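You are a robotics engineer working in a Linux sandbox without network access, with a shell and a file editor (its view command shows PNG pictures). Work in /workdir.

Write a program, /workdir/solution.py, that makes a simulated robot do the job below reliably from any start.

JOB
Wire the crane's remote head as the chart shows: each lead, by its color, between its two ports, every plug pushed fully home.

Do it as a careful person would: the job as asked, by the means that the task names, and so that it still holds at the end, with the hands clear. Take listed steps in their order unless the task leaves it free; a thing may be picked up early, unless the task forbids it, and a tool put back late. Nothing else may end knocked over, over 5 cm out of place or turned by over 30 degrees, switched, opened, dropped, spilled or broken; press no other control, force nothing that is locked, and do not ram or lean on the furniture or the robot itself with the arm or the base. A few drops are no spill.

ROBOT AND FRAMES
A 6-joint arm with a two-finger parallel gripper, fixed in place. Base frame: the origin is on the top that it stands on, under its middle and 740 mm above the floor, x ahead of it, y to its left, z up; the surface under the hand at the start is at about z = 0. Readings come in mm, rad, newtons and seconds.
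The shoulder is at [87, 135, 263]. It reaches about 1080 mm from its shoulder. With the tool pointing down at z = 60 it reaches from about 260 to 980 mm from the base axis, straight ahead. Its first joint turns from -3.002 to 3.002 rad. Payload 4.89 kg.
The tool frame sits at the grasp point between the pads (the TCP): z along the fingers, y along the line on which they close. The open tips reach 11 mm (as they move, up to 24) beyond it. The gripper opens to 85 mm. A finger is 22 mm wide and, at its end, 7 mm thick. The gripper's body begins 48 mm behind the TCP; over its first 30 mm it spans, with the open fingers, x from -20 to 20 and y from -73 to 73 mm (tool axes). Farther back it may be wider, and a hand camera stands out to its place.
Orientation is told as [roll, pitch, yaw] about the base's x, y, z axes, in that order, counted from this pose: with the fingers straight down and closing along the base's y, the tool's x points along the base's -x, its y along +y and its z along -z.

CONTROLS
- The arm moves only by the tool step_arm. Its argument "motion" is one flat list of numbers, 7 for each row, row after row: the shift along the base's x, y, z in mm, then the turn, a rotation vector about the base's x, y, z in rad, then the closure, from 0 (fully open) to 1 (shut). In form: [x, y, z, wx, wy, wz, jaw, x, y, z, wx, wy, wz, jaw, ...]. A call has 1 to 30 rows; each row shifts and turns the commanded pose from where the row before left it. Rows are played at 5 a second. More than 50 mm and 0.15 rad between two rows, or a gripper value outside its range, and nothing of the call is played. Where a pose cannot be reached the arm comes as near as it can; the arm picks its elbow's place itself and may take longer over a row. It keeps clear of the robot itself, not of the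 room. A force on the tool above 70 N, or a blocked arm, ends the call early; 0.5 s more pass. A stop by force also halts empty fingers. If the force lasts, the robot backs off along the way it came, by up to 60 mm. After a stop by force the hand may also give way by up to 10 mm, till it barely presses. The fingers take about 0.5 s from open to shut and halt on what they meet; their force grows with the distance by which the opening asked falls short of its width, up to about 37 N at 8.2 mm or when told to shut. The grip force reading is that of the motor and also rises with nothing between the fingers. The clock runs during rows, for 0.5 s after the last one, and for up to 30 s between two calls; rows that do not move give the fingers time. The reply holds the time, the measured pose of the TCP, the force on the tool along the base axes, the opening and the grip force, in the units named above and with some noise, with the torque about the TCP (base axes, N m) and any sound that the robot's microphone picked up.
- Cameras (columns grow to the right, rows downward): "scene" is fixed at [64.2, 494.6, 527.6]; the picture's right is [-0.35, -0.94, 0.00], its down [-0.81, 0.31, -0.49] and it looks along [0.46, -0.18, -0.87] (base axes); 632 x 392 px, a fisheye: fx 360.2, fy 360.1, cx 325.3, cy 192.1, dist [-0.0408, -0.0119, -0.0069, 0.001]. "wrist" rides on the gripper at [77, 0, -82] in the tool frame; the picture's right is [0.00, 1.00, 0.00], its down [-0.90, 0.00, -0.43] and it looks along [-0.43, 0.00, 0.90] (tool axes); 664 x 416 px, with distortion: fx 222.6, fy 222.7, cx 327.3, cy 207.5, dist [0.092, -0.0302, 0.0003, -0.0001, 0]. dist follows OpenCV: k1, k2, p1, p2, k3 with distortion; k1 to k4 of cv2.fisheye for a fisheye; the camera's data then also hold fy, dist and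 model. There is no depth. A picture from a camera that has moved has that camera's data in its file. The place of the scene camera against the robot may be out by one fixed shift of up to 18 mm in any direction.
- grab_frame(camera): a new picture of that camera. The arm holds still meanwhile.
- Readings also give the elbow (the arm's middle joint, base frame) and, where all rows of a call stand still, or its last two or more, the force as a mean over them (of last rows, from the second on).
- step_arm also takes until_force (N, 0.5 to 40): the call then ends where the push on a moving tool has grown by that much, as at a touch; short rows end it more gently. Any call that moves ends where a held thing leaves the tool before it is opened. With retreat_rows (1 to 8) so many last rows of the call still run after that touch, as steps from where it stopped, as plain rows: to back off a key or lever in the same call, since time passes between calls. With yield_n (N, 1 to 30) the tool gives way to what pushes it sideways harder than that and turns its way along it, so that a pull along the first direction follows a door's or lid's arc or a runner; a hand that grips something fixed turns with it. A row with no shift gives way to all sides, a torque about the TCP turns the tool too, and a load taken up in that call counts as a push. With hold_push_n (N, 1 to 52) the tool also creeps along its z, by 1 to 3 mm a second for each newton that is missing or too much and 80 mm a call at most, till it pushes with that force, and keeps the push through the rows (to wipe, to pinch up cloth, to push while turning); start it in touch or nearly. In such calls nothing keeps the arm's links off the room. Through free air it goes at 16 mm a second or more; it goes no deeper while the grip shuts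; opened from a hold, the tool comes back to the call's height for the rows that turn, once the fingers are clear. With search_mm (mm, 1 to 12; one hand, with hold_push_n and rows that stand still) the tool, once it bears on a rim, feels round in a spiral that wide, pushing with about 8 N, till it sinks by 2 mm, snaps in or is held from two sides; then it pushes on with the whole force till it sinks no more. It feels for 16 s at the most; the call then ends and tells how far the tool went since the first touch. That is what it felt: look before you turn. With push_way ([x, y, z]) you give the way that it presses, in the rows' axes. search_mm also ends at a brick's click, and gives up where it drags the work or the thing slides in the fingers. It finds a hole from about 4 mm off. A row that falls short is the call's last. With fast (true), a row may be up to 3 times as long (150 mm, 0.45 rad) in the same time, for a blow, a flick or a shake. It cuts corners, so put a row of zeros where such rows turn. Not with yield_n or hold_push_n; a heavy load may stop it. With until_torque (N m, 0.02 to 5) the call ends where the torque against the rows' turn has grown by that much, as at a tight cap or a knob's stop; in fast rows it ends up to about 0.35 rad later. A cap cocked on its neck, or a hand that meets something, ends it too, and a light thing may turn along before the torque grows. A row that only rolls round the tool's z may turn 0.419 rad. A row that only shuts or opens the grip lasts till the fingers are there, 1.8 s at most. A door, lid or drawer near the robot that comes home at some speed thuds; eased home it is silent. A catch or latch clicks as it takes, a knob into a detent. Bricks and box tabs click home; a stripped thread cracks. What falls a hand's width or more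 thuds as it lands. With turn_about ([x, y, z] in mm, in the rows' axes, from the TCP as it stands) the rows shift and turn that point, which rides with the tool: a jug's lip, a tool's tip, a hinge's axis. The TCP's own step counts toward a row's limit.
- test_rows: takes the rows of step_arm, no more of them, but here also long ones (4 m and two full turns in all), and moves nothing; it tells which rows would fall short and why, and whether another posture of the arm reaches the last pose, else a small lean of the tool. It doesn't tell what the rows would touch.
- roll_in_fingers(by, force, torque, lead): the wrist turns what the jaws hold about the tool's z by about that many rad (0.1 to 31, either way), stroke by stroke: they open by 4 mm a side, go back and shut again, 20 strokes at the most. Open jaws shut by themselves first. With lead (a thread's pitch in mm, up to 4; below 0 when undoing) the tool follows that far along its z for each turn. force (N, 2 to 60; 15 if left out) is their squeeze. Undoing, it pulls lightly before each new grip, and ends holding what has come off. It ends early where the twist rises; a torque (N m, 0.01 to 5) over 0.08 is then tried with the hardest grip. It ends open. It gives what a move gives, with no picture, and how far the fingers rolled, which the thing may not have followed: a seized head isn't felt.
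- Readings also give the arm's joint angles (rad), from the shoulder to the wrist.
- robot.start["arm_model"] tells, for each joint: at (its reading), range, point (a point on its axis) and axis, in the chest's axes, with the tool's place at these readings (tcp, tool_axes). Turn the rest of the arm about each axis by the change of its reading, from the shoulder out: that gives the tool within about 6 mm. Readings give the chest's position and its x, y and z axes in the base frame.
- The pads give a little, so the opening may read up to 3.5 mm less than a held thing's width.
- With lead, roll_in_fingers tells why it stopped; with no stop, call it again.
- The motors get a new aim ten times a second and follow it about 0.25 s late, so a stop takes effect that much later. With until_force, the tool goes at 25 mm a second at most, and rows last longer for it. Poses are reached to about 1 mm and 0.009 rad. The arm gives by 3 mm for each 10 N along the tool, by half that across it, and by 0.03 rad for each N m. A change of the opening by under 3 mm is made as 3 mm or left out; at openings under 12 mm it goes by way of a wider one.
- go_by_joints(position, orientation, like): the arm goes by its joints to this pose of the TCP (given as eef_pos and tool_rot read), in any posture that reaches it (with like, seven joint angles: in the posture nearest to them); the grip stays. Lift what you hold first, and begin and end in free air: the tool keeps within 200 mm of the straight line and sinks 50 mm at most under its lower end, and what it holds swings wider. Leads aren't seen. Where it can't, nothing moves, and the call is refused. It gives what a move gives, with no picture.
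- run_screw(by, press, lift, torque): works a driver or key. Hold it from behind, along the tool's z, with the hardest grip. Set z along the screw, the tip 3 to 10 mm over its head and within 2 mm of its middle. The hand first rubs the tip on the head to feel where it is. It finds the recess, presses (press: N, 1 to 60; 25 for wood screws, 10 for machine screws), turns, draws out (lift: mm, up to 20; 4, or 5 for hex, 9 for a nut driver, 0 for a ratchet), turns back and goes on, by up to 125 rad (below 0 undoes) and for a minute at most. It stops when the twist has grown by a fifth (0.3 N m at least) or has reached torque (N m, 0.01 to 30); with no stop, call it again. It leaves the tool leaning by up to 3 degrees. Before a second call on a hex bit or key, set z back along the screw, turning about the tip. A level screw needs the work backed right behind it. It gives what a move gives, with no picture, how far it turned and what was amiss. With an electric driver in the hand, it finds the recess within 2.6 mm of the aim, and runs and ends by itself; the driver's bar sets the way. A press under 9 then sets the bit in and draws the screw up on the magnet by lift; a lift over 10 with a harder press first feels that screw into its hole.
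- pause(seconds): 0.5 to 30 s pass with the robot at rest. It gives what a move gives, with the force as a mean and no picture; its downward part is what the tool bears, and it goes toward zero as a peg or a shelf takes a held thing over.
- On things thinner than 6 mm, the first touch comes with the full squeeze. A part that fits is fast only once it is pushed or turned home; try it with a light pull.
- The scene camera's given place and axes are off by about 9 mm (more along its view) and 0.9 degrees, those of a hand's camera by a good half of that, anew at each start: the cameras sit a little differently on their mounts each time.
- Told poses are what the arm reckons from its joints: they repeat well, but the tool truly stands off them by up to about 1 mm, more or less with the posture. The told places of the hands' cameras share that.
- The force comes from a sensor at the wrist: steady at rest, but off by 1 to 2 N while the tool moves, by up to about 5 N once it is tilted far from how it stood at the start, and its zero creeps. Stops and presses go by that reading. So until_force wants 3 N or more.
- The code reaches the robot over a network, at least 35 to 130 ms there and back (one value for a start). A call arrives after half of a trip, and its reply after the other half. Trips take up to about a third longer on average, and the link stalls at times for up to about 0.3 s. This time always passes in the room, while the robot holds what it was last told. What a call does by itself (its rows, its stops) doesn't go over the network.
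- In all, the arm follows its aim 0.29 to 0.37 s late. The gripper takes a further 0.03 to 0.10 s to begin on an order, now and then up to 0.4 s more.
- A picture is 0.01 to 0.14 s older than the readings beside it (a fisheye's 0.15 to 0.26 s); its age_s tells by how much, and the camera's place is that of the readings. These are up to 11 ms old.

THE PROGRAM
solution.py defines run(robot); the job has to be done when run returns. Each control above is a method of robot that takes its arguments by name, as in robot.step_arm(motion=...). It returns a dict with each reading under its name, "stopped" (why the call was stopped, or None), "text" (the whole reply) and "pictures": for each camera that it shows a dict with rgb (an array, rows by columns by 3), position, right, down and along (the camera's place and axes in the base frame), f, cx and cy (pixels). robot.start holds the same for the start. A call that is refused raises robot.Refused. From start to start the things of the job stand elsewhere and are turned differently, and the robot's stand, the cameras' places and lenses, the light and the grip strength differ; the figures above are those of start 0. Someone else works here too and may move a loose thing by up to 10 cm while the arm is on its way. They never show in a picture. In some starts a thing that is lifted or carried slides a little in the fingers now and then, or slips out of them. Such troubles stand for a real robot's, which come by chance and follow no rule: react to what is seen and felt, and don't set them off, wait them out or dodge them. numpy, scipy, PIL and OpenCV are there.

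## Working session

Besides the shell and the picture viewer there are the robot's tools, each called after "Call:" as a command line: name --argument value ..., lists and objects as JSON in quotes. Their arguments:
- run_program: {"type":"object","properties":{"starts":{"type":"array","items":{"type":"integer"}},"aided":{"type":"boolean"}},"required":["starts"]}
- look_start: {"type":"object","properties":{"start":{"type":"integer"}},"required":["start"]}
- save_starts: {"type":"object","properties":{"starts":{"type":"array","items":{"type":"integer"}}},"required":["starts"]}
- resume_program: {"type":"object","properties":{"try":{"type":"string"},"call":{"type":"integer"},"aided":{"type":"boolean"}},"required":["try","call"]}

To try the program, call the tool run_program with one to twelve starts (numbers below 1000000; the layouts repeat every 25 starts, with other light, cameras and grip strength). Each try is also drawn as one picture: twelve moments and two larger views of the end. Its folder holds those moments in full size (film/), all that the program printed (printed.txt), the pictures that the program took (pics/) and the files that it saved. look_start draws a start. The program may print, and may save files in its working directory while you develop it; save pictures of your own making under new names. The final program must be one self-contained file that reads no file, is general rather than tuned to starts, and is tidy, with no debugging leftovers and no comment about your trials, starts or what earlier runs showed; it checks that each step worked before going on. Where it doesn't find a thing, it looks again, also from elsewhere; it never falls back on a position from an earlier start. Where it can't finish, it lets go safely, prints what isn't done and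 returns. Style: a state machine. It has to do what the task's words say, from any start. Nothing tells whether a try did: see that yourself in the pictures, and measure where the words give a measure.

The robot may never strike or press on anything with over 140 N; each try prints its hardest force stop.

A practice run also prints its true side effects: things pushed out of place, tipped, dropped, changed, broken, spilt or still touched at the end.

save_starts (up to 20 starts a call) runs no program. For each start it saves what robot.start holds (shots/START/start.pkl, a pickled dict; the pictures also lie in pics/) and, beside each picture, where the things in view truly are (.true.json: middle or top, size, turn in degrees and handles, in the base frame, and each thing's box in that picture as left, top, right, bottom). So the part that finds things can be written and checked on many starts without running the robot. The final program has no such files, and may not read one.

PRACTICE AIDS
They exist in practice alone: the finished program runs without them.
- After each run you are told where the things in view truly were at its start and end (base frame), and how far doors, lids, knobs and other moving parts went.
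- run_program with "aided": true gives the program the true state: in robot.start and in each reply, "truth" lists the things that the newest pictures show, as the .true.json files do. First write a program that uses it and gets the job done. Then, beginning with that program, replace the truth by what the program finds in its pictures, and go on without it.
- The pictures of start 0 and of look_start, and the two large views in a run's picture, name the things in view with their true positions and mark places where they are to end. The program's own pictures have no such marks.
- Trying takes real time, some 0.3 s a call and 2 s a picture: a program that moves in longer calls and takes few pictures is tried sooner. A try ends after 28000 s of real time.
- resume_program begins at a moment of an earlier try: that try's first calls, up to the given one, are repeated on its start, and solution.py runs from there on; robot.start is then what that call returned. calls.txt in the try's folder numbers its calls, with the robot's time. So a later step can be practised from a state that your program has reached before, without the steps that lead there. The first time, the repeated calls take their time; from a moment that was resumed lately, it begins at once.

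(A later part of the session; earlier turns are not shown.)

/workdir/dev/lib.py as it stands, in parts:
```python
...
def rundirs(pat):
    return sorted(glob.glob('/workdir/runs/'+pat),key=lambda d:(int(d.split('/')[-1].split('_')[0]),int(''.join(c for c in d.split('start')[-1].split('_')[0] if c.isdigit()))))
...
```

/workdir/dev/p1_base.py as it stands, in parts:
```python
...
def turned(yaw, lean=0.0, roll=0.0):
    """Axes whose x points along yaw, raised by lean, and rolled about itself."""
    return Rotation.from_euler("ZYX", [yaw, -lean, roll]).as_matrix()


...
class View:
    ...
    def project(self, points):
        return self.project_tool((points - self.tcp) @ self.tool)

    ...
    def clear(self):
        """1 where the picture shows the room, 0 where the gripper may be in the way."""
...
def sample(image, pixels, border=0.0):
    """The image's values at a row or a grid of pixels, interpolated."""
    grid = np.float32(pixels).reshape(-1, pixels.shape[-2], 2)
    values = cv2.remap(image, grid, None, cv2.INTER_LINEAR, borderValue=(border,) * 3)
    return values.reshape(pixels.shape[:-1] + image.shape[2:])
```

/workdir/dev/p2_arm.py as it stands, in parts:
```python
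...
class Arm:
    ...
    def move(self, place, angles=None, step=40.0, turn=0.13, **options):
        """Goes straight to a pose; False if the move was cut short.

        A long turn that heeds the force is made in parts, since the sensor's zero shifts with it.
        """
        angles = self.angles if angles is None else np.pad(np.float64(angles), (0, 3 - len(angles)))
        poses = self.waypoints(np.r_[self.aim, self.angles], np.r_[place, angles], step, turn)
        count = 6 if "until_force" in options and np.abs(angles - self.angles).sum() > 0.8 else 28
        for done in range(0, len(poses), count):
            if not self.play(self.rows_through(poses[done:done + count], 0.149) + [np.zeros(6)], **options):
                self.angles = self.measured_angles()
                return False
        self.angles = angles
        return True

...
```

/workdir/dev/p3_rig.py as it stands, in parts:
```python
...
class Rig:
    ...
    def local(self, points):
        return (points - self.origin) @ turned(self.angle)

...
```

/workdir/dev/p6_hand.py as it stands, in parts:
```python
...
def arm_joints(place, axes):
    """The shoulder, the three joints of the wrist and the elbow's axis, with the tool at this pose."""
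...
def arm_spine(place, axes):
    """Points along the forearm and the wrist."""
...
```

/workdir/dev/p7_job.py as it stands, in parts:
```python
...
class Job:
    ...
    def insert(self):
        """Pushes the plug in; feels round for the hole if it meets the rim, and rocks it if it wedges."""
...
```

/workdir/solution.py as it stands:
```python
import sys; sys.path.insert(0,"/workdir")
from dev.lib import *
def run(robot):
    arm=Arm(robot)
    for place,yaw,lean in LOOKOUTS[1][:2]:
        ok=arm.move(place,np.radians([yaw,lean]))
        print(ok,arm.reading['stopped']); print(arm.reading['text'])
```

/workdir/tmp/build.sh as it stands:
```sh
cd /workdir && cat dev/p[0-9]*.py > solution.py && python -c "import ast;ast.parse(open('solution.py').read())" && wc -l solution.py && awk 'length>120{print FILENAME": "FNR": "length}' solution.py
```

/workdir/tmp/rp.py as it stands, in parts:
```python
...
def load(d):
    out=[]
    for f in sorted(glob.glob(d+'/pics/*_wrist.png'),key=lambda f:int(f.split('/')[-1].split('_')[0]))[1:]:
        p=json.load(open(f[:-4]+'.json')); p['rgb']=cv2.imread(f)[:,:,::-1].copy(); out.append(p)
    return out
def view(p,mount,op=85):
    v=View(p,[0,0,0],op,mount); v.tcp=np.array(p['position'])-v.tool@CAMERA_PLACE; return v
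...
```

```bash
cd /workdir && sh tmp/build.sh; cat > tmp/w1.py <<'E'
import sys; sys.path.insert(0,'/workdir')
from tmp.rp import *
np.set_printoptions(suppress=True,precision=0,linewidth=200)
for pl,rot in (([462.4,-132.8,520.3],[-0.009,-0.362,-1.974]),([524.5,-146.2,520.7],[-0.01,-0.218,-1.466])):
    ax=Rotation.from_euler('xyz',rot).as_matrix(); print(np.array(arm_joints(np.array(pl),ax)[:4]),arm_spine(np.array(pl),ax)[0])
for pl,y,l in LOOKOUTS[0]:
    ax=turned(*np.radians([y,l])); s=arm_spine(np.array(pl,float),ax); print(pl,y,l,s[0],s[9],s[-2],s[-1])
# runs that went into a second round
n=0
for d in rundirs('*'):
    fs=sorted(glob.glob(d+'/pics/*_wrist.json'),key=lambda f:int(f.split('/')[-1].split('_')[0]))[1:]
    if len(fs)<16: continue
    Q=[]
    for f in fs[:12]:
        p=json.load(open(f)); p['rgb']=None; Q.append(view(p,np.zeros(6)).tcp)
    if np.linalg.norm(Q[0]-[520,0,520])>10: continue
    n+=1
    if not (abs(Q[4][2]-480)<6 and abs(Q[5][2]-460)<6 and abs(Q[6][2]-140)<6): print(d.split('/')[-1],np.array(Q[3:10]).round().tolist())
print(n)
E
python tmp/w1.py; grep -l "blocked" runs/*/moves.txt; grep -h "blocked" runs/*/moves.txt | cut -c1-250
```

```text
1793 solution.py
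[[  63.    6.  263.]
 [ 354. -128.  746.]
 [ 407.  -13.  746.]
 [ 498.  -55.  747.]] [  3.  34. 683.]
[[  63.    6.  263.]
 [ 374. -159.  745.]
 [ 434.  -47.  745.]
 [ 521.  -94.  757.]] [ 32.  23. 687.]
(520, 0, 520) 70 0 [ 20.  20. 686.] [387. -92. 762.] [424.  29. 762.] [520.   0. 762.]
(520, 0, 520) 0 10 [-23.  35. 678.] [344. -89. 742.] [385.  32. 742.] [478.   0. 758.]
(520, 0, 520) -80 25 [  5.  11. 684.] [394. -18. 728.] [403. 108. 728.] [502. 101. 739.]
(450, -30, 520) -120 25 [  2.  17. 684.] [382. -49. 755.] [404.  76. 755.] [501.  59. 739.]
010_start1 [[449.0, -30.0, 520.0], [371.0, -565.0, 190.0], [363.0, -785.0, 190.0], [223.0, -780.0, 190.0], [231.0, -560.0, 190.0], [238.0, -341.0, 190.0], [378.0, -345.0, 190.0]]
011_start2 [[449.0, -31.0, 520.0], [519.0, 456.0, 190.0], [740.0, 456.0, 190.0], [740.0, 316.0, 190.0], [520.0, 316.0, 190.0], [299.0, 317.0, 190.0], [299.0, 457.0, 190.0]]
011_start3 [[448.0, -30.0, 521.0], [655.0, -71.0, 190.0], [813.0, -224.0, 190.0], [716.0, -325.0, 190.0], [558.0, -171.0, 190.0], [399.0, -19.0, 190.0], [497.0, 82.0, 190.0]]
011_start4 [[450.0, -31.0, 520.0], [525.0, 450.0, 190.0], [745.0, 450.0, 190.0], [745.0, 311.0, 190.0], [525.0, 311.0, 190.0], [305.0, 310.0, 190.0], [305.0, 451.0, 190.0]]
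011_start6 [[450.0, -29.0, 520.0], [661.0, -86.0, 190.0], [819.0, -238.0, 190.0], [723.0, -339.0, 190.0], [564.0, -186.0, 190.0], [406.0, -33.0, 190.0], [503.0, 68.0, 190.0]]
011_start7 [[451.0, -30.0, 520.0], [468.0, -551.0, 190.0], [460.0, -770.0, 190.0], [320.0, -766.0, 190.0], [328.0, -545.0, 190.0], [335.0, -326.0, 190.0], [476.0, -330.0, 190.0]]
011_start8 [[448.0, -30.0, 519.0], [470.0, -560.0, 190.0], [462.0, -780.0, 190.0], [322.0, -776.0, 190.0], [331.0, -556.0, 190.0], [338.0, -336.0, 190.0], [478.0, -341.0, 190.0]]
011_start9 [[449.0, -31.0, 519.0], [471.0, -561.0, 190.0], [463.0, -781.0, 189.0], [323.0, -776.0, 190.0], [331.0, -556.0, 190.0], [339.0, -336.0, 190.0], [479.0, -341.0, 189.0]]
011_start10 [[450.0, -31.0, 519.0], [478.0, -555.0, 190.0], [470.0, -775.0, 190.0], [329.0, -771.0, 190.0], [337.0, -550.0, 190.0], [345.0, -331.0, 190.0], [485.0, -335.0, 190.0]]
011_start11 [[451.0, -30.0, 520.0], [473.0, -570.0, 190.0], [465.0, -791.0, 190.0], [324.0, -786.0, 190.0], [333.0, -566.0, 190.0], [340.0, -346.0, 190.0], [480.0, -351.0, 190.0]]
011_start12 [[451.0, -30.0, 520.0], [359.0, -545.0, 190.0], [366.0, -764.0, 189.0], [226.0, -770.0, 190.0], [218.0, -549.0, 190.0], [210.0, -330.0, 189.0], [350.0, -324.0, 190.0]]
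012_start13 [[451.0, -30.0, 520.0], [478.0, -564.0, 190.0], [470.0, -785.0, 190.0], [330.0, -781.0, 189.0], [338.0, -560.0, 190.0], [345.0, -340.0, 190.0], [486.0, -346.0, 190.0]]
012_start14 [[449.0, -30.0, 520.0], [470.0, -555.0, 190.0], [462.0, -774.0, 190.0], [322.0, -769.0, 190.0], [330.0, -550.0, 190.0], [338.0, -330.0, 190.0], [478.0, -335.0, 190.0]]
012_start15 [[450.0, -29.0, 520.0], [476.0, -574.0, 191.0], [469.0, -794.0, 191.0], [328.0, -789.0, 190.0], [336.0, -569.0, 190.0], [344.0, -350.0, 190.0], [484.0, -354.0, 190.0]]
012_start16 [[449.0, -30.0, 520.0], [410.0, -565.0, 190.0], [402.0, -785.0, 190.0], [262.0, -780.0, 189.0], [271.0, -560.0, 190.0], [278.0, -341.0, 189.0], [418.0, -346.0, 190.0]]
012_start17 [[451.0, -29.0, 519.0], [469.0, -561.0, 189.0], [461.0, -781.0, 189.0], [321.0, -777.0, 190.0], [329.0, -557.0, 189.0], [337.0, -336.0, 189.0], [477.0, -341.0, 189.0]]
012_start18 [[450.0, -29.0, 520.0], [656.0, -75.0, 190.0], [814.0, -228.0, 189.0], [717.0, -329.0, 190.0], [557.0, -176.0, 189.0], [400.0, -23.0, 189.0], [497.0, 78.0, 189.0]]
012_start19 [[450.0, -29.0, 520.0], [471.0, -554.0, 190.0], [463.0, -774.0, 190.0], [325.0, -769.0, 190.0], [332.0, -550.0, 190.0], [340.0, -330.0, 189.0], [480.0, -334.0, 190.0]]
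012_start21 [[449.0, -31.0, 520.0], [525.0, 451.0, 190.0], [745.0, 451.0, 190.0], [745.0, 311.0, 190.0], [525.0, 311.0, 190.0], [304.0, 311.0, 190.0], [305.0, 451.0, 190.0]]
012_start22 [[450.0, -29.0, 520.0], [471.0, -550.0, 191.0], [464.0, -770.0, 190.0], [324.0, -765.0, 191.0], [332.0, -545.0, 191.0], [339.0, -325.0, 190.0], [479.0, -330.0, 190.0]]
012_start23 [[451.0, -30.0, 520.0], [478.0, -525.0, 190.0], [470.0, -746.0, 190.0], [331.0, -741.0, 190.0], [338.0, -520.0, 190.0], [346.0, -301.0, 190.0], [486.0, -306.0, 190.0]]
012_start24 [[451.0, -30.0, 520.0], [655.0, -71.0, 189.0], [814.0, -224.0, 189.0], [716.0, -325.0, 190.0], [559.0, -172.0, 189.0], [400.0, -19.0, 190.0], [498.0, 82.0, 189.0]]
013_start0 [[451.0, -30.0, 520.0], [476.0, 444.0, 499.0], [656.0, 443.0, 330.0], [721.0, 394.0, 135.0], [531.0, 393.0, 135.0], [341.0, 394.0, 134.0], [311.0, 346.0, 105.0]]
013_start23 [[451.0, -30.0, 520.0], [467.0, -475.0, 499.0], [460.0, -655.0, 330.0], [417.0, -758.0, 134.0], [410.0, -567.0, 134.0], [403.0, -378.0, 135.0], [358.0, -357.0, 104.0]]
018_start0 [[450.0, -30.0, 520.0], [476.0, 444.0, 500.0], [656.0, 444.0, 329.0], [710.0, 373.0, 140.0], [530.0, 374.0, 140.0], [351.0, 373.0, 140.0], [371.0, 305.0, 110.0]]
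019_start1 [[449.0, -30.0, 521.0], [359.0, -515.0, 501.0], [353.0, -695.0, 331.0], [271.0, -762.0, 141.0], [278.0, -582.0, 141.0], [284.0, -402.0, 141.0], [195.0, -421.0, 110.0]]
019_start2 [[449.0, -31.0, 520.0], [469.0, 444.0, 500.0], [650.0, 443.0, 330.0], [691.0, 375.0, 141.0], [511.0, 363.0, 140.0], [331.0, 351.0, 140.0], [369.0, 295.0, 109.0]]
019_start3 [[449.0, -30.0, 520.0], [609.0, -46.0, 500.0], [739.0, -171.0, 330.0], [701.0, -206.0, 140.0], [549.0, -110.0, 140.0], [397.0, -15.0, 141.0], [439.0, -84.0, 112.0]]
019_start4 [[450.0, -31.0, 520.0], [470.0, 438.0, 499.0], [650.0, 438.0, 329.0], [695.0, 367.0, 140.0], [515.0, 367.0, 140.0], [335.0, 367.0, 140.0], [366.0, 288.0, 111.0]]
022_start1 [[449.0, -30.0, 521.0], [359.0, -515.0, 501.0], [352.0, -695.0, 331.0], [293.0, -696.0, 142.0], [249.0, -521.0, 141.0], [206.0, -347.0, 142.0], [194.0, -424.0, 111.0]]
022_start3 [[449.0, -30.0, 520.0], [609.0, -46.0, 500.0], [739.0, -172.0, 330.0], [702.0, -206.0, 140.0], [550.0, -110.0, 140.0], [397.0, -15.0, 140.0], [439.0, -84.0, 112.0]]
022_start4 [[450.0, -31.0, 520.0], [470.0, 438.0, 499.0], [650.0, 437.0, 329.0], [695.0, 367.0, 140.0], [515.0, 368.0, 140.0], [336.0, 368.0, 140.0], [366.0, 288.0, 111.0]]
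022_start5 [[451.0, -30.0, 520.0], [476.0, 444.0, 500.0], [656.0, 444.0, 330.0], [719.0, 370.0, 140.0], [540.0, 382.0, 140.0], [360.0, 394.0, 140.0], [366.0, 299.0, 111.0]]
022_start6 [[450.0, -29.0, 520.0], [643.0, -61.0, 501.0], [764.0, -194.0, 330.0], [716.0, -283.0, 140.0], [586.0, -157.0, 140.0], [456.0, -33.0, 141.0], [439.0, -88.0, 113.0]]
022_start8 [[448.0, -30.0, 520.0], [475.0, -530.0, 500.0], [457.0, -710.0, 330.0], [375.0, -748.0, 140.0], [368.0, -569.0, 141.0], [361.0, -389.0, 140.0], [297.0, -423.0, 111.0]]
023_start7 [[451.0, -30.0, 520.0], [461.0, -500.0, 499.0], [455.0, -680.0, 329.0], [426.0, -734.0, 203.0], [419.0, -582.0, 140.0], [425.0, -402.0, 140.0], [303.0, -418.0, 110.0]]
023_start9 [[450.0, -31.0, 520.0], [459.0, -510.0, 500.0], [453.0, -690.0, 330.0], [380.0, -743.0, 140.0], [373.0, -563.0, 140.0], [367.0, -383.0, 140.0], [299.0, -418.0, 110.0]]
023_start10 [[450.0, -31.0, 520.0], [465.0, -505.0, 499.0], [459.0, -685.0, 329.0], [381.0, -753.0, 140.0], [374.0, -573.0, 141.0], [368.0, -393.0, 140.0], [299.0, -422.0, 109.0]]
023_start11 [[451.0, -31.0, 520.0], [478.0, -540.0, 500.0], [460.0, -703.0, 344.0], [386.0, -755.0, 173.0], [379.0, -587.0, 141.0], [386.0, -408.0, 140.0], [300.0, -419.0, 110.0]]
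023_start12 [[450.0, -30.0, 520.0], [342.0, -496.0, 500.0], [349.0, -675.0, 330.0], [284.0, -709.0, 140.0], [252.0, -532.0, 139.0], [222.0, -355.0, 140.0], [200.0, -417.0, 110.0]]
023_start13 [[451.0, -30.0, 520.0], [492.0, -556.0, 499.0], [478.0, -630.0, 426.0], [379.0, -756.0, 161.0], [379.0, -586.0, 140.0], [386.0, -406.0, 140.0], [303.0, -417.0, 110.0]]
023_start14 [[448.0, -30.0, 520.0], [459.0, -505.0, 499.0], [453.0, -684.0, 329.0], [379.0, -742.0, 139.0], [372.0, -563.0, 140.0], [366.0, -383.0, 140.0], [297.0, -417.0, 110.0]]
023_start15 [[450.0, -29.0, 520.0], [477.0, -544.0, 501.0], [459.0, -696.0, 354.0], [369.0, -758.0, 140.0], [363.0, -577.0, 140.0], [357.0, -398.0, 140.0], [298.0, -427.0, 111.0]]
023_start16 [[448.0, -30.0, 520.0], [399.0, -515.0, 500.0], [392.0, -695.0, 331.0], [330.0, -766.0, 141.0], [337.0, -587.0, 140.0], [343.0, -407.0, 140.0], [263.0, -424.0, 110.0]]
027_start2 [[449.0, -31.0, 520.0], [465.0, 443.0, 499.0], [645.0, 443.0, 329.0], [691.0, 381.0, 140.0], [511.0, 368.0, 139.0], [331.0, 355.0, 140.0], [369.0, 295.0, 110.0]]
027_start8 [[448.0, -30.0, 520.0], [475.0, -530.0, 500.0], [456.0, -709.0, 330.0], [375.0, -749.0, 140.0], [368.0, -568.0, 141.0], [361.0, -389.0, 141.0], [296.0, -422.0, 111.0]]
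027_start13 [[451.0, -30.0, 520.0], [466.0, -515.0, 500.0], [460.0, -695.0, 330.0], [430.0, -734.0, 213.0], [418.0, -581.0, 140.0], [425.0, -402.0, 140.0], [300.0, -418.0, 109.0]]
029_start7 [[451.0, -31.0, 520.0], [461.0, -499.0, 499.0], [455.0, -679.0, 329.0], [427.0, -733.0, 202.0], [419.0, -581.0, 140.0], [425.0, -402.0, 140.0], [302.0, -418.0, 109.0]]
029_start10 [[450.0, -31.0, 520.0], [465.0, -505.0, 499.0], [459.0, -685.0, 329.0], [381.0, -753.0, 139.0], [374.0, -573.0, 140.0], [367.0, -393.0, 139.0], [299.0, -421.0, 108.0]]
029_start13 [[451.0, -30.0, 520.0], [492.0, -555.0, 499.0], [479.0, -622.0, 434.0], [381.0, -754.0, 165.0], [379.0, -587.0, 141.0], [386.0, -407.0, 140.0], [303.0, -417.0, 111.0]]
029_start14 [[448.0, -30.0, 520.0], [459.0, -505.0, 499.0], [453.0, -685.0, 330.0], [379.0, -743.0, 140.0], [372.0, -563.0, 140.0], [366.0, -383.0, 140.0], [298.0, -417.0, 110.0]]
029_start16 [[448.0, -30.0, 520.0], [398.0, -515.0, 501.0], [392.0, -695.0, 330.0], [324.0, -753.0, 140.0], [318.0, -573.0, 141.0], [311.0, -393.0, 141.0], [262.0, -422.0, 111.0]]
031_start0 [[451.0, -29.0, 520.0], [475.0, 443.0, 500.0], [655.0, 444.0, 329.0], [711.0, 373.0, 140.0], [531.0, 373.0, 140.0], [350.0, 373.0, 141.0], [371.0, 305.0, 111.0]]
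031_start2 [[449.0, -31.0, 520.0], [469.0, 444.0, 499.0], [650.0, 443.0, 330.0], [705.0, 374.0, 140.0], [524.0, 373.0, 140.0], [344.0, 373.0, 140.0], [368.0, 295.0, 110.0]]
031_start17 [[451.0, -30.0, 518.0], [456.0, -506.0, 498.0], [450.0, -685.0, 328.0], [383.0, -725.0, 139.0], [364.0, -545.0, 138.0], [345.0, -366.0, 138.0], [294.0, -419.0, 107.0]]
031_start18 [[450.0, -29.0, 520.0], [616.0, -50.0, 499.0], [746.0, -175.0, 329.0], [726.0, -268.0, 140.0], [596.0, -143.0, 140.0], [466.0, -18.0, 140.0], [441.0, -86.0, 110.0]]
031_start19 [[450.0, -30.0, 519.0], [466.0, -504.0, 501.0], [459.0, -683.0, 330.0], [383.0, -723.0, 140.0], [364.0, -544.0, 140.0], [345.0, -365.0, 140.0], [290.0, -417.0, 109.0]]
031_start20 [[450.0, -31.0, 520.0], [470.0, 443.0, 499.0], [650.0, 442.0, 329.0], [705.0, 387.0, 140.0], [525.0, 387.0, 140.0], [344.0, 387.0, 139.0], [367.0, 304.0, 108.0]]
031_start21 [[449.0, -31.0, 520.0], [475.0, 443.0, 499.0], [654.0, 443.0, 329.0], [699.0, 368.0, 140.0], [520.0, 368.0, 139.0], [340.0, 368.0, 140.0], [366.0, 290.0, 110.0]]
031_start22 [[450.0, -29.0, 519.0], [460.0, -500.0, 499.0], [454.0, -680.0, 329.0], [385.0, -743.0, 140.0], [379.0, -563.0, 140.0], [372.0, -383.0, 140.0], [303.0, -415.0, 109.0]]
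031_start23 [[451.0, -30.0, 520.0], [467.0, -475.0, 500.0], [461.0, -655.0, 329.0], [397.0, -748.0, 140.0], [390.0, -568.0, 141.0], [384.0, -389.0, 140.0], [318.0, -417.0, 109.0]]
031_start24 [[450.0, -30.0, 519.0], [616.0, -46.0, 500.0], [746.0, -171.0, 329.0], [751.0, -239.0, 140.0], [621.0, -114.0, 140.0], [492.0, 11.0, 139.0], [436.0, -86.0, 108.0]]
032_start26 [[450.0, -29.0, 519.0], [420.0, -592.0, 500.0], [388.0, -717.0, 377.0], [268.0, -761.0, 141.0], [274.0, -581.0, 141.0], [280.0, -401.0, 141.0], [199.0, -416.0, 110.0]]
032_start30 [[451.0, -29.0, 519.0], [470.0, 435.0, 499.0], [650.0, 435.0, 329.0], [705.0, 379.0, 140.0], [525.0, 379.0, 140.0], [345.0, 379.0, 140.0], [367.0, 305.0, 109.0]]
032_start32 [[449.0, -31.0, 520.0], [475.0, -552.0, 500.0], [461.0, -688.0, 369.0], [367.0, -764.0, 155.0], [368.0, -592.0, 140.0], [373.0, -412.0, 140.0], [295.0, -424.0, 111.0]]
032_start33 [[450.0, -29.0, 520.0], [460.0, -504.0, 500.0], [454.0, -684.0, 330.0], [404.0, -694.0, 141.0], [361.0, -520.0, 141.0], [317.0, -345.0, 140.0], [302.0, -415.0, 110.0]]
032_start35 [[450.0, -32.0, 520.0], [464.0, -490.0, 499.0], [458.0, -670.0, 330.0], [383.0, -753.0, 146.0], [388.0, -577.0, 141.0], [394.0, -398.0, 141.0], [292.0, -417.0, 110.0]]
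032_start38 [[449.0, -30.0, 520.0], [461.0, -504.0, 500.0], [454.0, -684.0, 330.0], [393.0, -751.0, 171.0], [388.0, -587.0, 141.0], [395.0, -407.0, 140.0], [299.0, -420.0, 110.0]]
032_start39 [[450.0, -30.0, 520.0], [444.0, -545.0, 500.0], [438.0, -725.0, 330.0], [361.0, -761.0, 140.0], [367.0, -582.0, 140.0], [374.0, -403.0, 140.0], [296.0, -420.0, 112.0]]
032_start40 [[449.0, -29.0, 520.0], [449.0, -504.0, 500.0], [443.0, -684.0, 330.0], [378.0, -756.0, 150.0], [383.0, -582.0, 140.0], [390.0, -401.0, 140.0], [304.0, -419.0, 110.0]]
032_start46 [[451.0, -31.0, 520.0], [476.0, 438.0, 500.0], [656.0, 438.0, 329.0], [701.0, 377.0, 141.0], [521.0, 378.0, 140.0], [341.0, 378.0, 140.0], [365.0, 299.0, 111.0]]
032_start47 [[449.0, -31.0, 520.0], [459.0, -506.0, 499.0], [453.0, -686.0, 329.0], [388.0, -753.0, 161.0], [387.0, -582.0, 141.0], [394.0, -403.0, 141.0], [301.0, -423.0, 110.0]]
032_start63 [[450.0, -31.0, 520.0], [445.0, -516.0, 500.0], [439.0, -696.0, 330.0], [379.0, -758.0, 151.0], [384.0, -583.0, 140.0], [391.0, -403.0, 140.0], [310.0, -424.0, 111.0]]
032_start71 [[450.0, -30.0, 520.0], [476.0, 448.0, 499.0], [656.0, 448.0, 329.0], [696.0, 371.0, 140.0], [517.0, 358.0, 140.0], [337.0, 345.0, 140.0], [373.0, 309.0, 110.0]]
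033_start30 [[450.0, -30.0, 520.0], [471.0, 440.0, 499.0], [651.0, 439.0, 329.0], [706.0, 379.0, 140.0], [525.0, 379.0, 140.0], [345.0, 379.0, 140.0], [368.0, 304.0, 109.0]]
033_start32 [[449.0, -30.0, 520.0], [475.0, -551.0, 500.0], [459.0, -694.0, 362.0], [409.0, -748.0, 140.0], [403.0, -571.0, 140.0], [397.0, -390.0, 140.0], [297.0, -425.0, 112.0]]
033_start33 [[450.0, -29.0, 520.0], [460.0, -504.0, 500.0], [453.0, -684.0, 330.0], [404.0, -694.0, 140.0], [360.0, -520.0, 140.0], [317.0, -345.0, 140.0], [301.0, -414.0, 110.0]]
033_start35 [[450.0, -32.0, 520.0], [464.0, -491.0, 500.0], [458.0, -671.0, 329.0], [393.0, -710.0, 140.0], [361.0, -534.0, 140.0], [331.0, -357.0, 139.0], [292.0, -418.0, 110.0]]
033_start38 [[449.0, -30.0, 520.0], [464.0, -505.0, 499.0], [458.0, -684.0, 329.0], [394.0, -751.0, 171.0], [388.0, -587.0, 141.0], [395.0, -406.0, 141.0], [299.0, -420.0, 109.0]]
033_start46 [[451.0, -31.0, 520.0], [476.0, 438.0, 500.0], [656.0, 438.0, 330.0], [701.0, 378.0, 140.0], [521.0, 378.0, 140.0], [341.0, 378.0, 141.0], [365.0, 299.0, 110.0]]
033_start63 [[450.0, -31.0, 520.0], [444.0, -516.0, 500.0], [439.0, -696.0, 330.0], [379.0, -758.0, 151.0], [384.0, -583.0, 140.0], [390.0, -403.0, 140.0], [311.0, -424.0, 110.0]]
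033_start71 [[449.0, -30.0, 520.0], [470.0, 448.0, 499.0], [650.0, 448.0, 329.0], [697.0, 371.0, 139.0], [516.0, 358.0, 140.0], [337.0, 345.0, 140.0], [373.0, 310.0, 109.0]]
< truncated lines 96-119 >
...]
042_start185 [[451.0, -31.0, 521.0], [471.0, -501.0, 481.0], [421.0, -637.0, 460.0], [379.0, -758.0, 157.0], [385.0, -588.0, 140.0], [391.0, -408.0, 140.0], [302.0, -420.0, 109.0]]
042_start186 [[449.0, -31.0, 520.0], [455.0, -527.0, 479.0], [399.0, -650.0, 459.0], [373.0, -761.0, 158.0], [377.0, -588.0, 141.0], [383.0, -408.0, 140.0], [302.0, -418.0, 110.0]]
042_start190 [[450.0, -32.0, 519.0], [455.0, -522.0, 479.0], [401.0, -649.0, 460.0], [378.0, -758.0, 166.0], [384.0, -587.0, 140.0], [390.0, -407.0, 140.0], [302.0, -418.0, 109.0]]
042_start194 [[450.0, -31.0, 520.0], [460.0, -501.0, 480.0], [412.0, -642.0, 460.0], [377.0, -757.0, 149.0], [384.0, -583.0, 140.0], [390.0, -403.0, 141.0], [303.0, -417.0, 110.0]]
043_start208 [[450.0, -30.0, 520.0], [465.0, -510.0, 480.0], [412.0, -641.0, 459.0], [375.0, -760.0, 167.0], [377.0, -591.0, 140.0], [383.0, -411.0, 140.0], [302.0, -421.0, 110.0]]
044_start239 [[450.0, -31.0, 520.0], [451.0, -530.0, 480.0], [394.0, -652.0, 459.0], [371.0, -762.0, 149.0], [379.0, -587.0, 141.0], [386.0, -407.0, 140.0], [303.0, -419.0, 111.0]]
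045_start250 [[451.0, -29.0, 521.0], [501.0, 239.0, 480.0], [681.0, 219.0, 460.0], [481.0, 454.0, 480.0], [650.0, 427.0, 460.0], [711.0, 374.0, 140.0], [531.0, 374.0, 140.0]]
045_start259 [[450.0, -30.0, 520.0], [456.0, -510.0, 479.0], [406.0, -646.0, 459.0], [378.0, -757.0, 149.0], [384.0, -582.0, 140.0], [390.0, -402.0, 140.0], [301.0, -421.0, 109.0]]
045_start272 [[450.0, -31.0, 520.0], [460.0, -520.0, 480.0], [405.0, -646.0, 460.0], [359.0, -770.0, 157.0], [363.0, -598.0, 141.0], [370.0, -417.0, 141.0], [302.0, -422.0, 112.0]]
046_start309 [[450.0, -31.0, 520.0], [450.0, -495.0, 481.0], [408.0, -645.0, 460.0], [382.0, -752.0, 149.0], [389.0, -577.0, 139.0], [395.0, -398.0, 139.0], [308.0, -416.0, 109.0]]
046_start310 [[450.0, -32.0, 520.0], [471.0, -526.0, 479.0], [410.0, -641.0, 459.0], [376.0, -761.0, 184.0], [378.0, -603.0, 140.0], [385.0, -423.0, 140.0], [299.0, -424.0, 111.0]]
051_start344 [[449.0, -31.0, 519.0], [454.0, -521.0, 480.0], [401.0, -648.0, 459.0], [372.0, -760.0, 157.0], [377.0, -587.0, 140.0], [383.0, -407.0, 140.0], [300.0, -419.0, 109.0]]
062_start357 [[450.0, -31.0, 520.0], [454.0, -515.0, 480.0], [403.0, -647.0, 460.0], [371.0, -763.0, 149.0], [378.0, -588.0, 141.0], [384.0, -408.0, 140.0], [303.0, -422.0, 110.0]]
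062_start360 [[449.0, -30.0, 520.0], [449.0, -525.0, 479.0], [396.0, -650.0, 459.0], [372.0, -760.0, 167.0], [378.0, -591.0, 140.0], [385.0, -411.0, 140.0], [303.0, -422.0, 110.0]]
062_start367 [[450.0, -29.0, 520.0], [444.0, -514.0, 479.0], [396.0, -650.0, 459.0], [366.0, -762.0, 148.0], [372.0, -586.0, 140.0], [379.0, -406.0, 140.0], [304.0, -418.0, 110.0]]
068_start358 [[450.0, -30.0, 520.0], [460.0, -505.0, 480.0], [411.0, -642.0, 460.0], [375.0, -759.0, 166.0], [379.0, -592.0, 140.0], [386.0, -413.0, 141.0], [305.0, -417.0, 111.0]]
068_start361 [[450.0, -32.0, 520.0], [465.0, -495.0, 480.0], [418.0, -638.0, 460.0], [384.0, -754.0, 158.0], [388.0, -583.0, 141.0], [395.0, -403.0, 141.0], [299.0, -418.0, 109.0]]
068_start363 [[449.0, -29.0, 521.0], [469.0, -499.0, 481.0], [420.0, -635.0, 460.0], [386.0, -752.0, 193.0], [387.0, -596.0, 140.0], [395.0, -416.0, 140.0], [303.0, -424.0, 109.0]]
068_start385 [[450.0, -31.0, 519.0], [470.0, -511.0, 479.0], [415.0, -639.0, 459.0], [368.0, -764.0, 148.0], [373.0, -587.0, 141.0], [379.0, -408.0, 141.0], [291.0, -420.0, 109.0]]
068_start435 [[449.0, -32.0, 520.0], [464.0, -527.0, 480.0], [406.0, -645.0, 460.0], [362.0, -768.0, 149.0], [368.0, -593.0, 141.0], [374.0, -413.0, 140.0], [292.0, -420.0, 111.0]]
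069_start373 [[449.0, -29.0, 520.0], [464.0, -504.0, 481.0], [413.0, -639.0, 460.0], [377.0, -757.0, 157.0], [383.0, -586.0, 140.0], [389.0, -407.0, 141.0], [300.0, -416.0, 109.0]]
069_start379 [[451.0, -31.0, 520.0], [461.0, -132.0, 520.0], [527.0, -158.0, 521.0], [651.0, 300.0, 519.0], [481.0, 419.0, 519.0], [477.0, 447.0, 481.0], [651.0, 424.0, 460.0]]
069_start392 [[449.0, -30.0, 520.0], [454.0, -520.0, 480.0], [400.0, -648.0, 460.0], [372.0, -761.0, 166.0], [378.0, -592.0, 141.0], [384.0, -412.0, 141.0], [308.0, -422.0, 110.0]]
072_start508 [[450.0, -31.0, 520.0], [470.0, -495.0, 480.0], [422.0, -636.0, 460.0], [381.0, -757.0, 173.0], [383.0, -593.0, 140.0], [389.0, -413.0, 140.0], [301.0, -422.0, 107.0]]
080_start510 [[450.0, -30.0, 520.0], [466.0, -515.0, 479.0], [411.0, -642.0, 460.0], [375.0, -760.0, 167.0], [379.0, -592.0, 141.0], [385.0, -412.0, 141.0], [298.0, -422.0, 110.0]]
080_start511 [[450.0, -31.0, 519.0], [449.0, -545.0, 479.0], [388.0, -655.0, 459.0], [361.0, -767.0, 148.0], [368.0, -593.0, 140.0], [374.0, -413.0, 140.0], [303.0, -419.0, 112.0]]
080_start513 [[450.0, -31.0, 520.0], [449.0, -521.0, 479.0], [397.0, -651.0, 459.0], [373.0, -762.0, 167.0], [379.0, -592.0, 140.0], [384.0, -413.0, 139.0], [306.0, -427.0, 111.0]]
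080_start514 [[449.0, -30.0, 519.0], [454.0, -534.0, 479.0], [395.0, -649.0, 459.0], [361.0, -767.0, 148.0], [367.0, -591.0, 141.0], [374.0, -412.0, 141.0], [302.0, -418.0, 111.0]]
080_start522 [[449.0, -31.0, 520.0], [456.0, -495.0, 480.0], [412.0, -642.0, 460.0], [377.0, -757.0, 149.0], [384.0, -582.0, 140.0], [390.0, -403.0, 140.0], [302.0, -415.0, 109.0]]
082_start607 [[449.0, -29.0, 519.0], [465.0, -508.0, 480.0], [412.0, -639.0, 459.0], [375.0, -760.0, 163.0], [378.0, -592.0, 141.0], [385.0, -412.0, 140.0], [302.0, -416.0, 110.0]]
084_start613 [[450.0, -30.0, 520.0], [450.0, -540.0, 480.0], [390.0, -652.0, 460.0], [367.0, -764.0, 158.0], [373.0, -591.0, 140.0], [380.0, -411.0, 141.0], [304.0, -415.0, 111.0]]
084_start614 [[450.0, -31.0, 520.0], [451.0, -530.0, 480.0], [394.0, -651.0, 460.0], [372.0, -761.0, 148.0], [379.0, -587.0, 141.0], [385.0, -407.0, 140.0], [308.0, -417.0, 111.0]]
084_start620 [[450.0, -32.0, 520.0], [461.0, -132.0, 520.0], [528.0, -158.0, 522.0], [650.0, 299.0, 520.0], [480.0, 418.0, 519.0], [480.0, 442.0, 480.0], [655.0, 418.0, 460.0]]
265
runs/017_start0/moves.txt
runs/021_start0/moves.txt
runs/022_start5/moves.txt
runs/022_start6/moves.txt
runs/025_start0/moves.txt
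runs/026_start0/moves.txt
runs/041_start139/moves.txt
runs/076_start505/moves.txt
4  t 62.7 3 {} [437.8, 295.0, 55.8] [0.004, -0.44, 0.012] F [0.6, 0.1, -0.5] w 36.7 0.0 q7 0.426 stopped in row 3: the arm was blocked (forearm on something outside); the commanded pose i []
5  t 63.7 4 {'until_force': 8} [438.2, 295.4, 56.7] [0.007, -0.445, 0.01] F [0.0, 0.5, -0.4] w 36.7 0.0 q7 0.426 stopped in row 2: the arm was blocked (forearm on something outside); the commanded pose i []
158 GRASP t 260.2 6 {'until_force': 6} [422.2, 349.4, 47.2] [-0.002, 0.583, 3.086] F [1.0, 1.3, 0.0] w 35.5 0.0 q7 -2.498 stopped in row 3: the arm was blocked; the commanded pose is now the measured one []
135 GRASP t 195.5 4 {'until_force': 6} [345.5, 366.2, 59.8] [0.0, -0.445, 0.689] F [-0.2, -0.2, 1.0] w 30.1 0.0 q7 -0.086 stopped in row 4: the arm was blocked (forearm on something outside); the commanded pose i []
137 GRASP t 196.6 2 {} [346.1, 366.5, 60.9] [-0.002, -0.45, 0.688] F [-0.3, 0.4, 1.4] w 30.1 0.0 q7 -0.086 stopped in row 2: the arm was blocked (forearm on something outside); the commanded pose i []
138 GRASP t 197.6 13 {'until_force': 6} [346.9, 367.3, 62.1] [-0.002, -0.456, 0.687] F [0.0, 0.0, 1.5] w 30.1 0.0 q7 -0.086 stopped in row 3: the arm was blocked (forearm on something outside); the commanded pose i []
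154 GRASP t 220.3 4 {'until_force': 6} [345.6, 365.7, 59.0] [-0.002, -0.44, 0.693] F [-0.1, -0.2, 1.2] w 30.4 0.0 q7 -0.091 stopped in row 4: the arm was blocked (forearm on something outside); the commanded pose i []
156 GRASP t 221.3 2 {} [346.2, 366.2, 59.6] [-0.002, -0.443, 0.693] F [-0.3, 0.0, 1.2] w 30.4 0.0 q7 -0.091 stopped in row 2: the arm was blocked (forearm on something outside); the commanded pose i []
157 GRASP t 222.4 12 {'until_force': 6} [346.8, 366.7, 60.8] [-0.003, -0.449, 0.693] F [0.4, 0.4, 0.6] w 30.4 0.1 q7 -0.089 stopped in row 3: the arm was blocked (forearm on something outside); the commanded pose i []
173 GRASP t 245.2 4 {'until_force': 6} [344.7, 365.3, 58.2] [0.001, -0.435, 0.686] F [-0.2, 0.3, 0.6] w 30.1 0.0 q7 -0.084 stopped in row 4: the arm was blocked (forearm on something outside); the commanded pose i []
175 GRASP t 246.4 2 {} [345.5, 366.1, 59.0] [0.002, -0.44, 0.685] F [-0.1, 0.4, 0.9] w 30.1 0.1 q7 -0.084 stopped in row 2: the arm was blocked (forearm on something outside); the commanded pose i []
176 GRASP t 248.2 12 {'until_force': 6} [345.9, 368.8, 71.8] [0.002, -0.445, 0.686] F [-0.3, 0.4, 0.6] w 30.1 0.0 q7 -0.079 stopped in row 3: the arm was blocked (forearm on something outside); the commanded pose i []
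192 GRASP t 270.9 4 {'until_force': 6} [345.2, 365.9, 59.0] [0.0, -0.44, 0.689] F [-0.5, 0.0, 1.3] w 29.6 0.1 q7 -0.087 stopped in row 4: the arm was blocked (forearm on something outside); the commanded pose i []
194 GRASP t 272.1 2 {} [345.7, 366.4, 59.9] [0.0, -0.445, 0.689] F [0.1, -0.2, 1.2] w 29.6 0.0 q7 -0.087 stopped in row 2: the arm was blocked (forearm on something outside); the commanded pose i []
195 GRASP t 273.1 12 {'until_force': 6} [346.5, 366.7, 60.7] [0.0, -0.448, 0.689] F [-0.3, 0.2, 1.0] w 29.6 0.2 q7 -0.086 stopped in row 3: the arm was blocked (forearm on something outside); the commanded pose i []
211 GRASP t 296.2 4 {'until_force': 6} [345.9, 366.3, 59.5] [-0.005, -0.443, 0.695] F [-0.2, -0.3, 1.4] w 29.6 0.1 q7 -0.091 stopped in row 4: the arm was blocked (forearm on something outside); the commanded pose i []
213 GRASP t 297.3 2 {} [346.8, 366.9, 60.5] [-0.005, -0.448, 0.695] F [0.2, 0.1, 1.1] w 29.6 0.0 q7 -0.089 stopped in row 2: the arm was blocked (forearm on something outside); the commanded pose i []
214 GRASP t 298.3 13 {'until_force': 6} [347.6, 367.5, 61.5] [-0.005, -0.454, 0.694] F [-0.5, 0.1, 0.9] w 29.6 0.1 q7 -0.089 stopped in row 3: the arm was blocked (forearm on something outside); the commanded pose i []
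230 GRASP t 322.1 4 {'until_force': 6} [344.9, 367.6, 71.6] [-0.002, -0.444, 0.688] F [-0.1, -0.1, 0.8] w 30.4 0.1 q7 -0.08 stopped in row 4: the arm was blocked (forearm on something outside); the commanded pose i []
232 GRASP t 324.4 2 {} [345.3, 369.5, 72.7] [-0.002, -0.452, 0.69] F [-0.3, 0.4, 1.0] w 30.4 0.1 q7 -0.079 stopped in row 2: the arm was blocked (forearm on something outside); the commanded pose i []
233 GRASP t 326.4 17 {'until_force': 6} [346.0, 369.5, 62.4] [-0.002, -0.459, 0.691] F [-0.2, 0.2, 1.2] w 30.4 0.1 q7 -0.082 stopped in row 7: the arm was blocked (forearm on something outside); the commanded pose i []
119 GRASP t 177.3 6 {'until_force': 6} [460.0, -77.8, 30.0] [0.005, -0.354, -0.822] F [0.4, -1.6, -0.6] w 36.4 0.1 q7 0.349 stopped in row 6: the arm was blocked (forearm on something outside); the commanded pose i []
40  t 74.0 11 {} [616.8, 442.6, 44.6] [-0.923, 0.012, 3.11] F [0.8, -1.0, 0.6] w 15.1 37.1 q7 -2.765 stopped in row 11: the arm was blocked (forearm on something outside); the commanded pose  []
41  t 76.7 9 {'until_force': 5} [608.7, 436.2, 32.9] [-0.927, 0.028, 3.106] F [1.1, -0.5, 0.7] w 14.9 36.8 q7 -2.772 stopped in row 9: the arm was blocked (forearm on something outside); the commanded pose i []
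43  t 80.1 10 {} [621.2, 439.7, 37.9] [-0.928, 0.033, 3.112] F [0.6, -0.9, 1.0] w 22.1 0.1 q7 -2.779 stopped in row 4: the arm was blocked; the commanded pose is now the measured one []
52  t 97.4 6 {'until_force': 5} [608.8, 446.2, 48.1] [-0.965, 0.005, 3.11] F [1.3, -1.0, -0.2] w 15.1 36.4 q7 -2.747 stopped in row 5: the arm was blocked (forearm on something outside); the commanded pose i []
54  t 100.7 10 {} [609.5, 434.9, 52.2] [-0.967, 0.014, 3.112] F [1.8, -0.6, 1.2] w 22.1 0.0 q7 -2.782 stopped in row 8: the arm was blocked (forearm on something outside); the commanded pose i []
55  t 101.8 4 {} [609.3, 435.1, 66.1] [-0.968, 0.013, 3.114] F [1.2, -0.5, 0.2] w 22.1 0.2 q7 -2.784 stopped in row 3: the arm was blocked; the commanded pose is now the measured one []
63  t 117.2 6 {'until_force': 5} [608.4, 451.0, 41.9] [-0.96, 0.009, 3.107] F [-2.2, 0.1, 0.7] w 14.9 36.7 q7 -2.73 stopped in row 5: the arm was blocked (forearm on something outside); the commanded pose i []
65  t 120.7 10 {} [608.3, 437.6, 46.1] [-0.962, 0.016, 3.11] F [1.3, -0.2, 0.9] w 22.1 0.0 q7 -2.77 stopped in row 9: the arm was blocked (forearm on something outside); the commanded pose i []
66  t 121.8 5 {} [608.9, 437.6, 57.2] [-0.962, 0.016, 3.11] F [0.6, -0.4, 1.1] w 22.1 0.2 q7 -2.77 stopped in row 3: the arm was blocked; the commanded pose is now the measured one []
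73  t 134.8 11 {} [609.8, 457.0, 42.4] [-0.929, 0.01, 3.1] F [1.0, -0.9, 0.9] w 15.1 37.1 q7 -2.709 stopped in row 11: the arm was blocked (forearm on something outside); the commanded pose  []
74  t 137.7 7 {'until_force': 5} [619.6, 452.2, 44.4] [-0.932, 0.022, 3.096] F [1.3, -1.2, 0.6] w 14.9 36.9 q7 -2.721 stopped in row 7: the arm was blocked (forearm on something outside); the commanded pose i []
55  t 95.4 11 {} [605.5, 430.9, 43.2] [-0.876, 0.005, 3.105] F [2.3, -1.0, 0.7] w 14.9 37.0 q7 -2.784 stopped in row 11: the arm was blocked (forearm on something outside); the commanded pose  []
56  t 97.1 7 {'until_force': 5} [607.7, 430.6, 39.3] [-0.88, 0.016, 3.105] F [0.0, -0.8, 0.8] w 14.9 37.5 q7 -2.786 stopped in row 5: the arm was blocked (forearm on something outside); the commanded pose i []
62  t 101.2 8 {} [608.9, 429.4, 44.3] [-0.883, 0.024, 3.111] F [0.9, -0.4, 1.1] w 22.1 0.0 q7 -2.798 stopped in row 3: the arm was blocked (forearm on something outside); the commanded pose i []
70  t 116.2 13 {} [608.4, 439.6, 56.5] [-0.968, 0.018, 3.105] F [1.8, -0.7, 0.4] w 14.9 36.8 q7 -2.756 stopped in row 12: the arm was blocked; the commanded pose is now the measured one []
71  t 117.5 9 {'until_force': 5} [609.8, 439.1, 56.4] [-0.972, 0.021, 3.103] F [1.4, -0.1, 0.3] w 14.9 36.2 q7 -2.756 stopped in row 4: the arm was blocked (forearm on something outside); the commanded pose i []
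75  t 121.3 3 {} [621.9, 442.4, 61.9] [-0.974, 0.028, 3.109] F [1.8, -0.3, 0.8] w 22.1 0.1 q7 -2.763 stopped in row 3: the arm was blocked (forearm on something outside); the commanded pose i []
606 TIP t 1081.4 11 {'until_force': 6.0} [555.5, -520.3, 87.3] [-0.858, 0.574, 1.452] F [0.0, -3.2, -3.2] w 14.1 43.5 q7 -2.642 stopped in row 9: the arm was blocked; the commanded pose is now the measured one []
607 TIP t 1083.4 15 {'until_force': 6} [558.6, -521.0, 100.3] [-0.862, 0.581, 1.449] F [-0.3, -3.3, -3.6] w 14.1 43.5 q7 -2.639 stopped in row 3: the arm was blocked (forearm on something outside); the commanded pose i []
831 TIP t 1412.2 8 {'until_force': 6} [223.6, 527.9, 48.6] [-0.962, 0.578, 2.614] F [1.8, -1.7, -4.4] w 13.9 32.9 q7 -1.957 stopped in row 8: the arm was blocked (forearm on something outside); the commanded pose i []
```

```bash
cd /workdir && cat > tmp/w2.py <<'E'
import sys,re; sys.path.insert(0,'/workdir')
from tmp.rp import *
np.set_printoptions(suppress=True,precision=0,linewidth=200)
S={}
for f in glob.glob('shots/*/start.pkl'):
    s=pickle.load(open(f,'rb')); S[int(f.split('/')[1])%25]=(np.round(s['eef_pos']),np.round(s['joint angles'][0],2))
print({k:(*map(int,v[0]),float(v[1])) for k,v in sorted(S.items())})
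pat=re.compile(r'^(\d+) (\S*) t \S+ \d+ \{.*?\} (\[.*?\]) (\[.*?\]) F')
res={}
for d in rundirs('*'):
    if not(os.path.exists(d+'/moves.txt') and os.path.exists(d+'/cal.pkl')) or int(d.split('/')[-1][:3])<31: continue
    o,a,m=pickle.load(open(d+'/cal.pkl','rb')); rig=Rig(o,a); key=(round(np.degrees(a)/45)*45,*(np.round(rig.local(np.zeros(3))[:2]/10)*10))
    for l in open(d+'/moves.txt'):
        g=pat.match(l)
        if not g: continue
        sp=rig.local(arm_spine(np.array(eval(g[3])),Rotation.from_euler('xyz',eval(g[4])).as_matrix())); i=sp[:,1].argmin()
        res.setdefault((key,g[2] in('FIND_DEVICES',)),[]).append((sp[i,1],g[2],i,sp[i],d[-12:]))
        if 'blocked' in l: print(d[-12:],g[1],g[2],'elbow',sp[0],'w1',sp[9],'w2',sp[-2],'w3',sp[-1])
for k,v in sorted(res.items()):
    v.sort(key=lambda t:t[0]); print(k,len(v),[(t[1],int(t[2]),t[3].round().tolist()) for t in v[:1]])
E
python tmp/w2.py | sed 's/np.float64//g'
cat > tmp/w3.py <<'E'
import sys; sys.path.insert(0,'/workdir')
from tmp.rp import *
P=load('/workdir/runs/084_start620')[:6]; V=[view(p,np.zeros(6)) for p in P]
x,z=np.meshgrid(np.arange(0,1000,3.),np.arange(600,-700,-3.))
def det(v):
    g=np.log(np.float32(v.rgb[...,1])+10); return np.clip(cv2.GaussianBlur(g,(0,0),1)-cv2.GaussianBlur(g,(0,0),4),-.15,.15)
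Dd=[det(v) for v in V]; C=[v.clear() for v in V]
for y in range(-150,-520,-15):
    g=np.stack([x,x*0+y,z],-1); I=[sample(d,v.project(g)) for d,v in zip(Dd,V)]; M=[sample(c,v.project(g)) for c,v in zip(C,V)]
    print(y,[round(float((I[a]*I[b]*M[a]*M[b]).sum()/np.sqrt((I[a]**2*M[a]*M[b]).sum()*(I[b]**2*M[a]*M[b]).sum()+1e-9)),2) for a,b in((2,3),(3,4),(4,5),(2,5))],end=' | ')
E
python tmp/w3.py
```

```text
{0: (620, 167, 353, 0.06), 1: (314, -477, 292, -1.33), 2: (474, 143, 341, 0.02), 3: (506, 263, 335, 0.27), 4: (621, 168, 354, 0.06), 5: (357, 358, 300, 0.59), 6: (606, -56, 394, -0.35), 7: (416, -302, 388, -1.0), 8: (127, -472, 380, -1.71), 9: (536, -331, 327, -0.84), 10: (-14, -525, 388, -1.96), 11: (623, 103, 331, -0.06), 12: (611, 23, 353, -0.2), 13: (450, -170, 381, -0.73), 14: (203, -476, 333, -1.55), 15: (148, -542, 323, -1.66), 16: (382, -488, 372, -1.22), 17: (380, -226, 350, -0.96), 18: (602, -22, 310, -0.29), 19: (623, 102, 332, -0.06), 20: (168, 604, 374, 1.18), 21: (291, 375, 294, 0.71), 22: (425, -485, 388, -1.15), 23: (166, -592, 321, -1.62), 24: (409, -483, 381, -1.17)}
041_start139 606 TIP elbow [-382.  -29.  520.] w1 [-284.   13.  142.] w2 [-334.  130.  142.] w3 [-276.  154.  220.]
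041_start139 607 TIP elbow [-388.  -30.  528.] w1 [-283.   16.  153.] w2 [-333.  133.  153.] w3 [-277.  157.  232.]
076_start505 831 TIP elbow [-461.  123.  468.] w1 [-479.   71.   80.] w2 [-599.  113.   80.] w3 [-581.  164.  164.]
((-90, (-690.0), (-230.0)), False) 19281 [('INSPECT', 10, [40.0, -198.0, 329.0])]
((-90, (-690.0), (-230.0)), True) 357 [('FIND_DEVICES', 10, [-218.0, -332.0, 762.0])]
((-90, (-690.0), (-180.0)), False) 1127 [('INSPECT', 10, [-153.0, -169.0, 319.0])]
((-90, (-690.0), (-180.0)), True) 21 [('FIND_DEVICES', 0, [-726.0, -201.0, 678.0])]
((-90, (-690.0), (-130.0)), False) 2438 [('INSPECT', 10, [-432.0, -142.0, 353.0])]
((-90, (-690.0), (-130.0)), True) 49 [('FIND_DEVICES', 10, [-284.0, -236.0, 763.0])]
((-90, (-680.0), (-250.0)), False) 9 [('FINISH', 0, [-717.0, -200.0, 688.0])]
((-90, (-680.0), (-250.0)), True) 25 [('FIND_DEVICES', 0, [-688.0, -385.0, 643.0])]
((-45, (-640.0), (-180.0)), False) 4311 [('CARRY', 0, [-663.0, -215.0, 676.0])]
((-45, (-640.0), (-180.0)), True) 77 [('FIND_DEVICES', 10, [-285.0, -365.0, 762.0])]
((0, (-640.0), (-230.0)), False) 13010 [('CARRY', 0, [-632.0, -282.0, 682.0])]
((0, (-640.0), (-230.0)), True) 230 [('FIND_DEVICES', 10, [-216.0, -392.0, 762.0])]
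-150 [-0.01, 0.11, 0.03, -0.02] | -165 [-0.01, 0.08, 0.03, 0.0] | -180 [0.01, -0.0, -0.03, 0.03] | -195 [0.04, -0.04, -0.05, -0.05] | -210 [0.05, 0.03, 0.0, -0.04] | -225 [0.06, 0.12, 0.23, 0.07] | -240 [0.05, 0.15, 0.4, 0.11] | -255 [0.04, 0.06, 0.41, -0.07] | -270 [0.03, -0.01, 0.31, -0.09] | -285 [0.03, -0.01, 0.18, -0.06] | -300 [0.01, 0.0, 0.04, 0.02] | -315 [-0.0, 0.01, -0.06, 0.09] | -330 [-0.02, 0.02, -0.13, 0.06] | -345 [-0.03, 0.01, -0.17, 0.03] | -360 [-0.04, 0.01, -0.2, -0.01] | -375 [-0.03, 0.02, -0.18, -0.04] | -390 [-0.05, 0.02, -0.14, -0.05] | -405 [-0.06, 0.02, -0.03, -0.07] | -420 [-0.05, 0.01, -0.01, -0.05] | -435 [-0.06, -0.01, 0.0, 0.01] | -450 [-0.06, -0.04, 0.04, 0.08] | -465 [-0.06, -0.07, 0.07, 0.11] | -480 [-0.07, -0.09, 0.08, 0.07] | -495 [-0.06, -0.1, 0.11, 0.0] | -510 [-0.07, -0.1, 0.15, -0.04] | 
```

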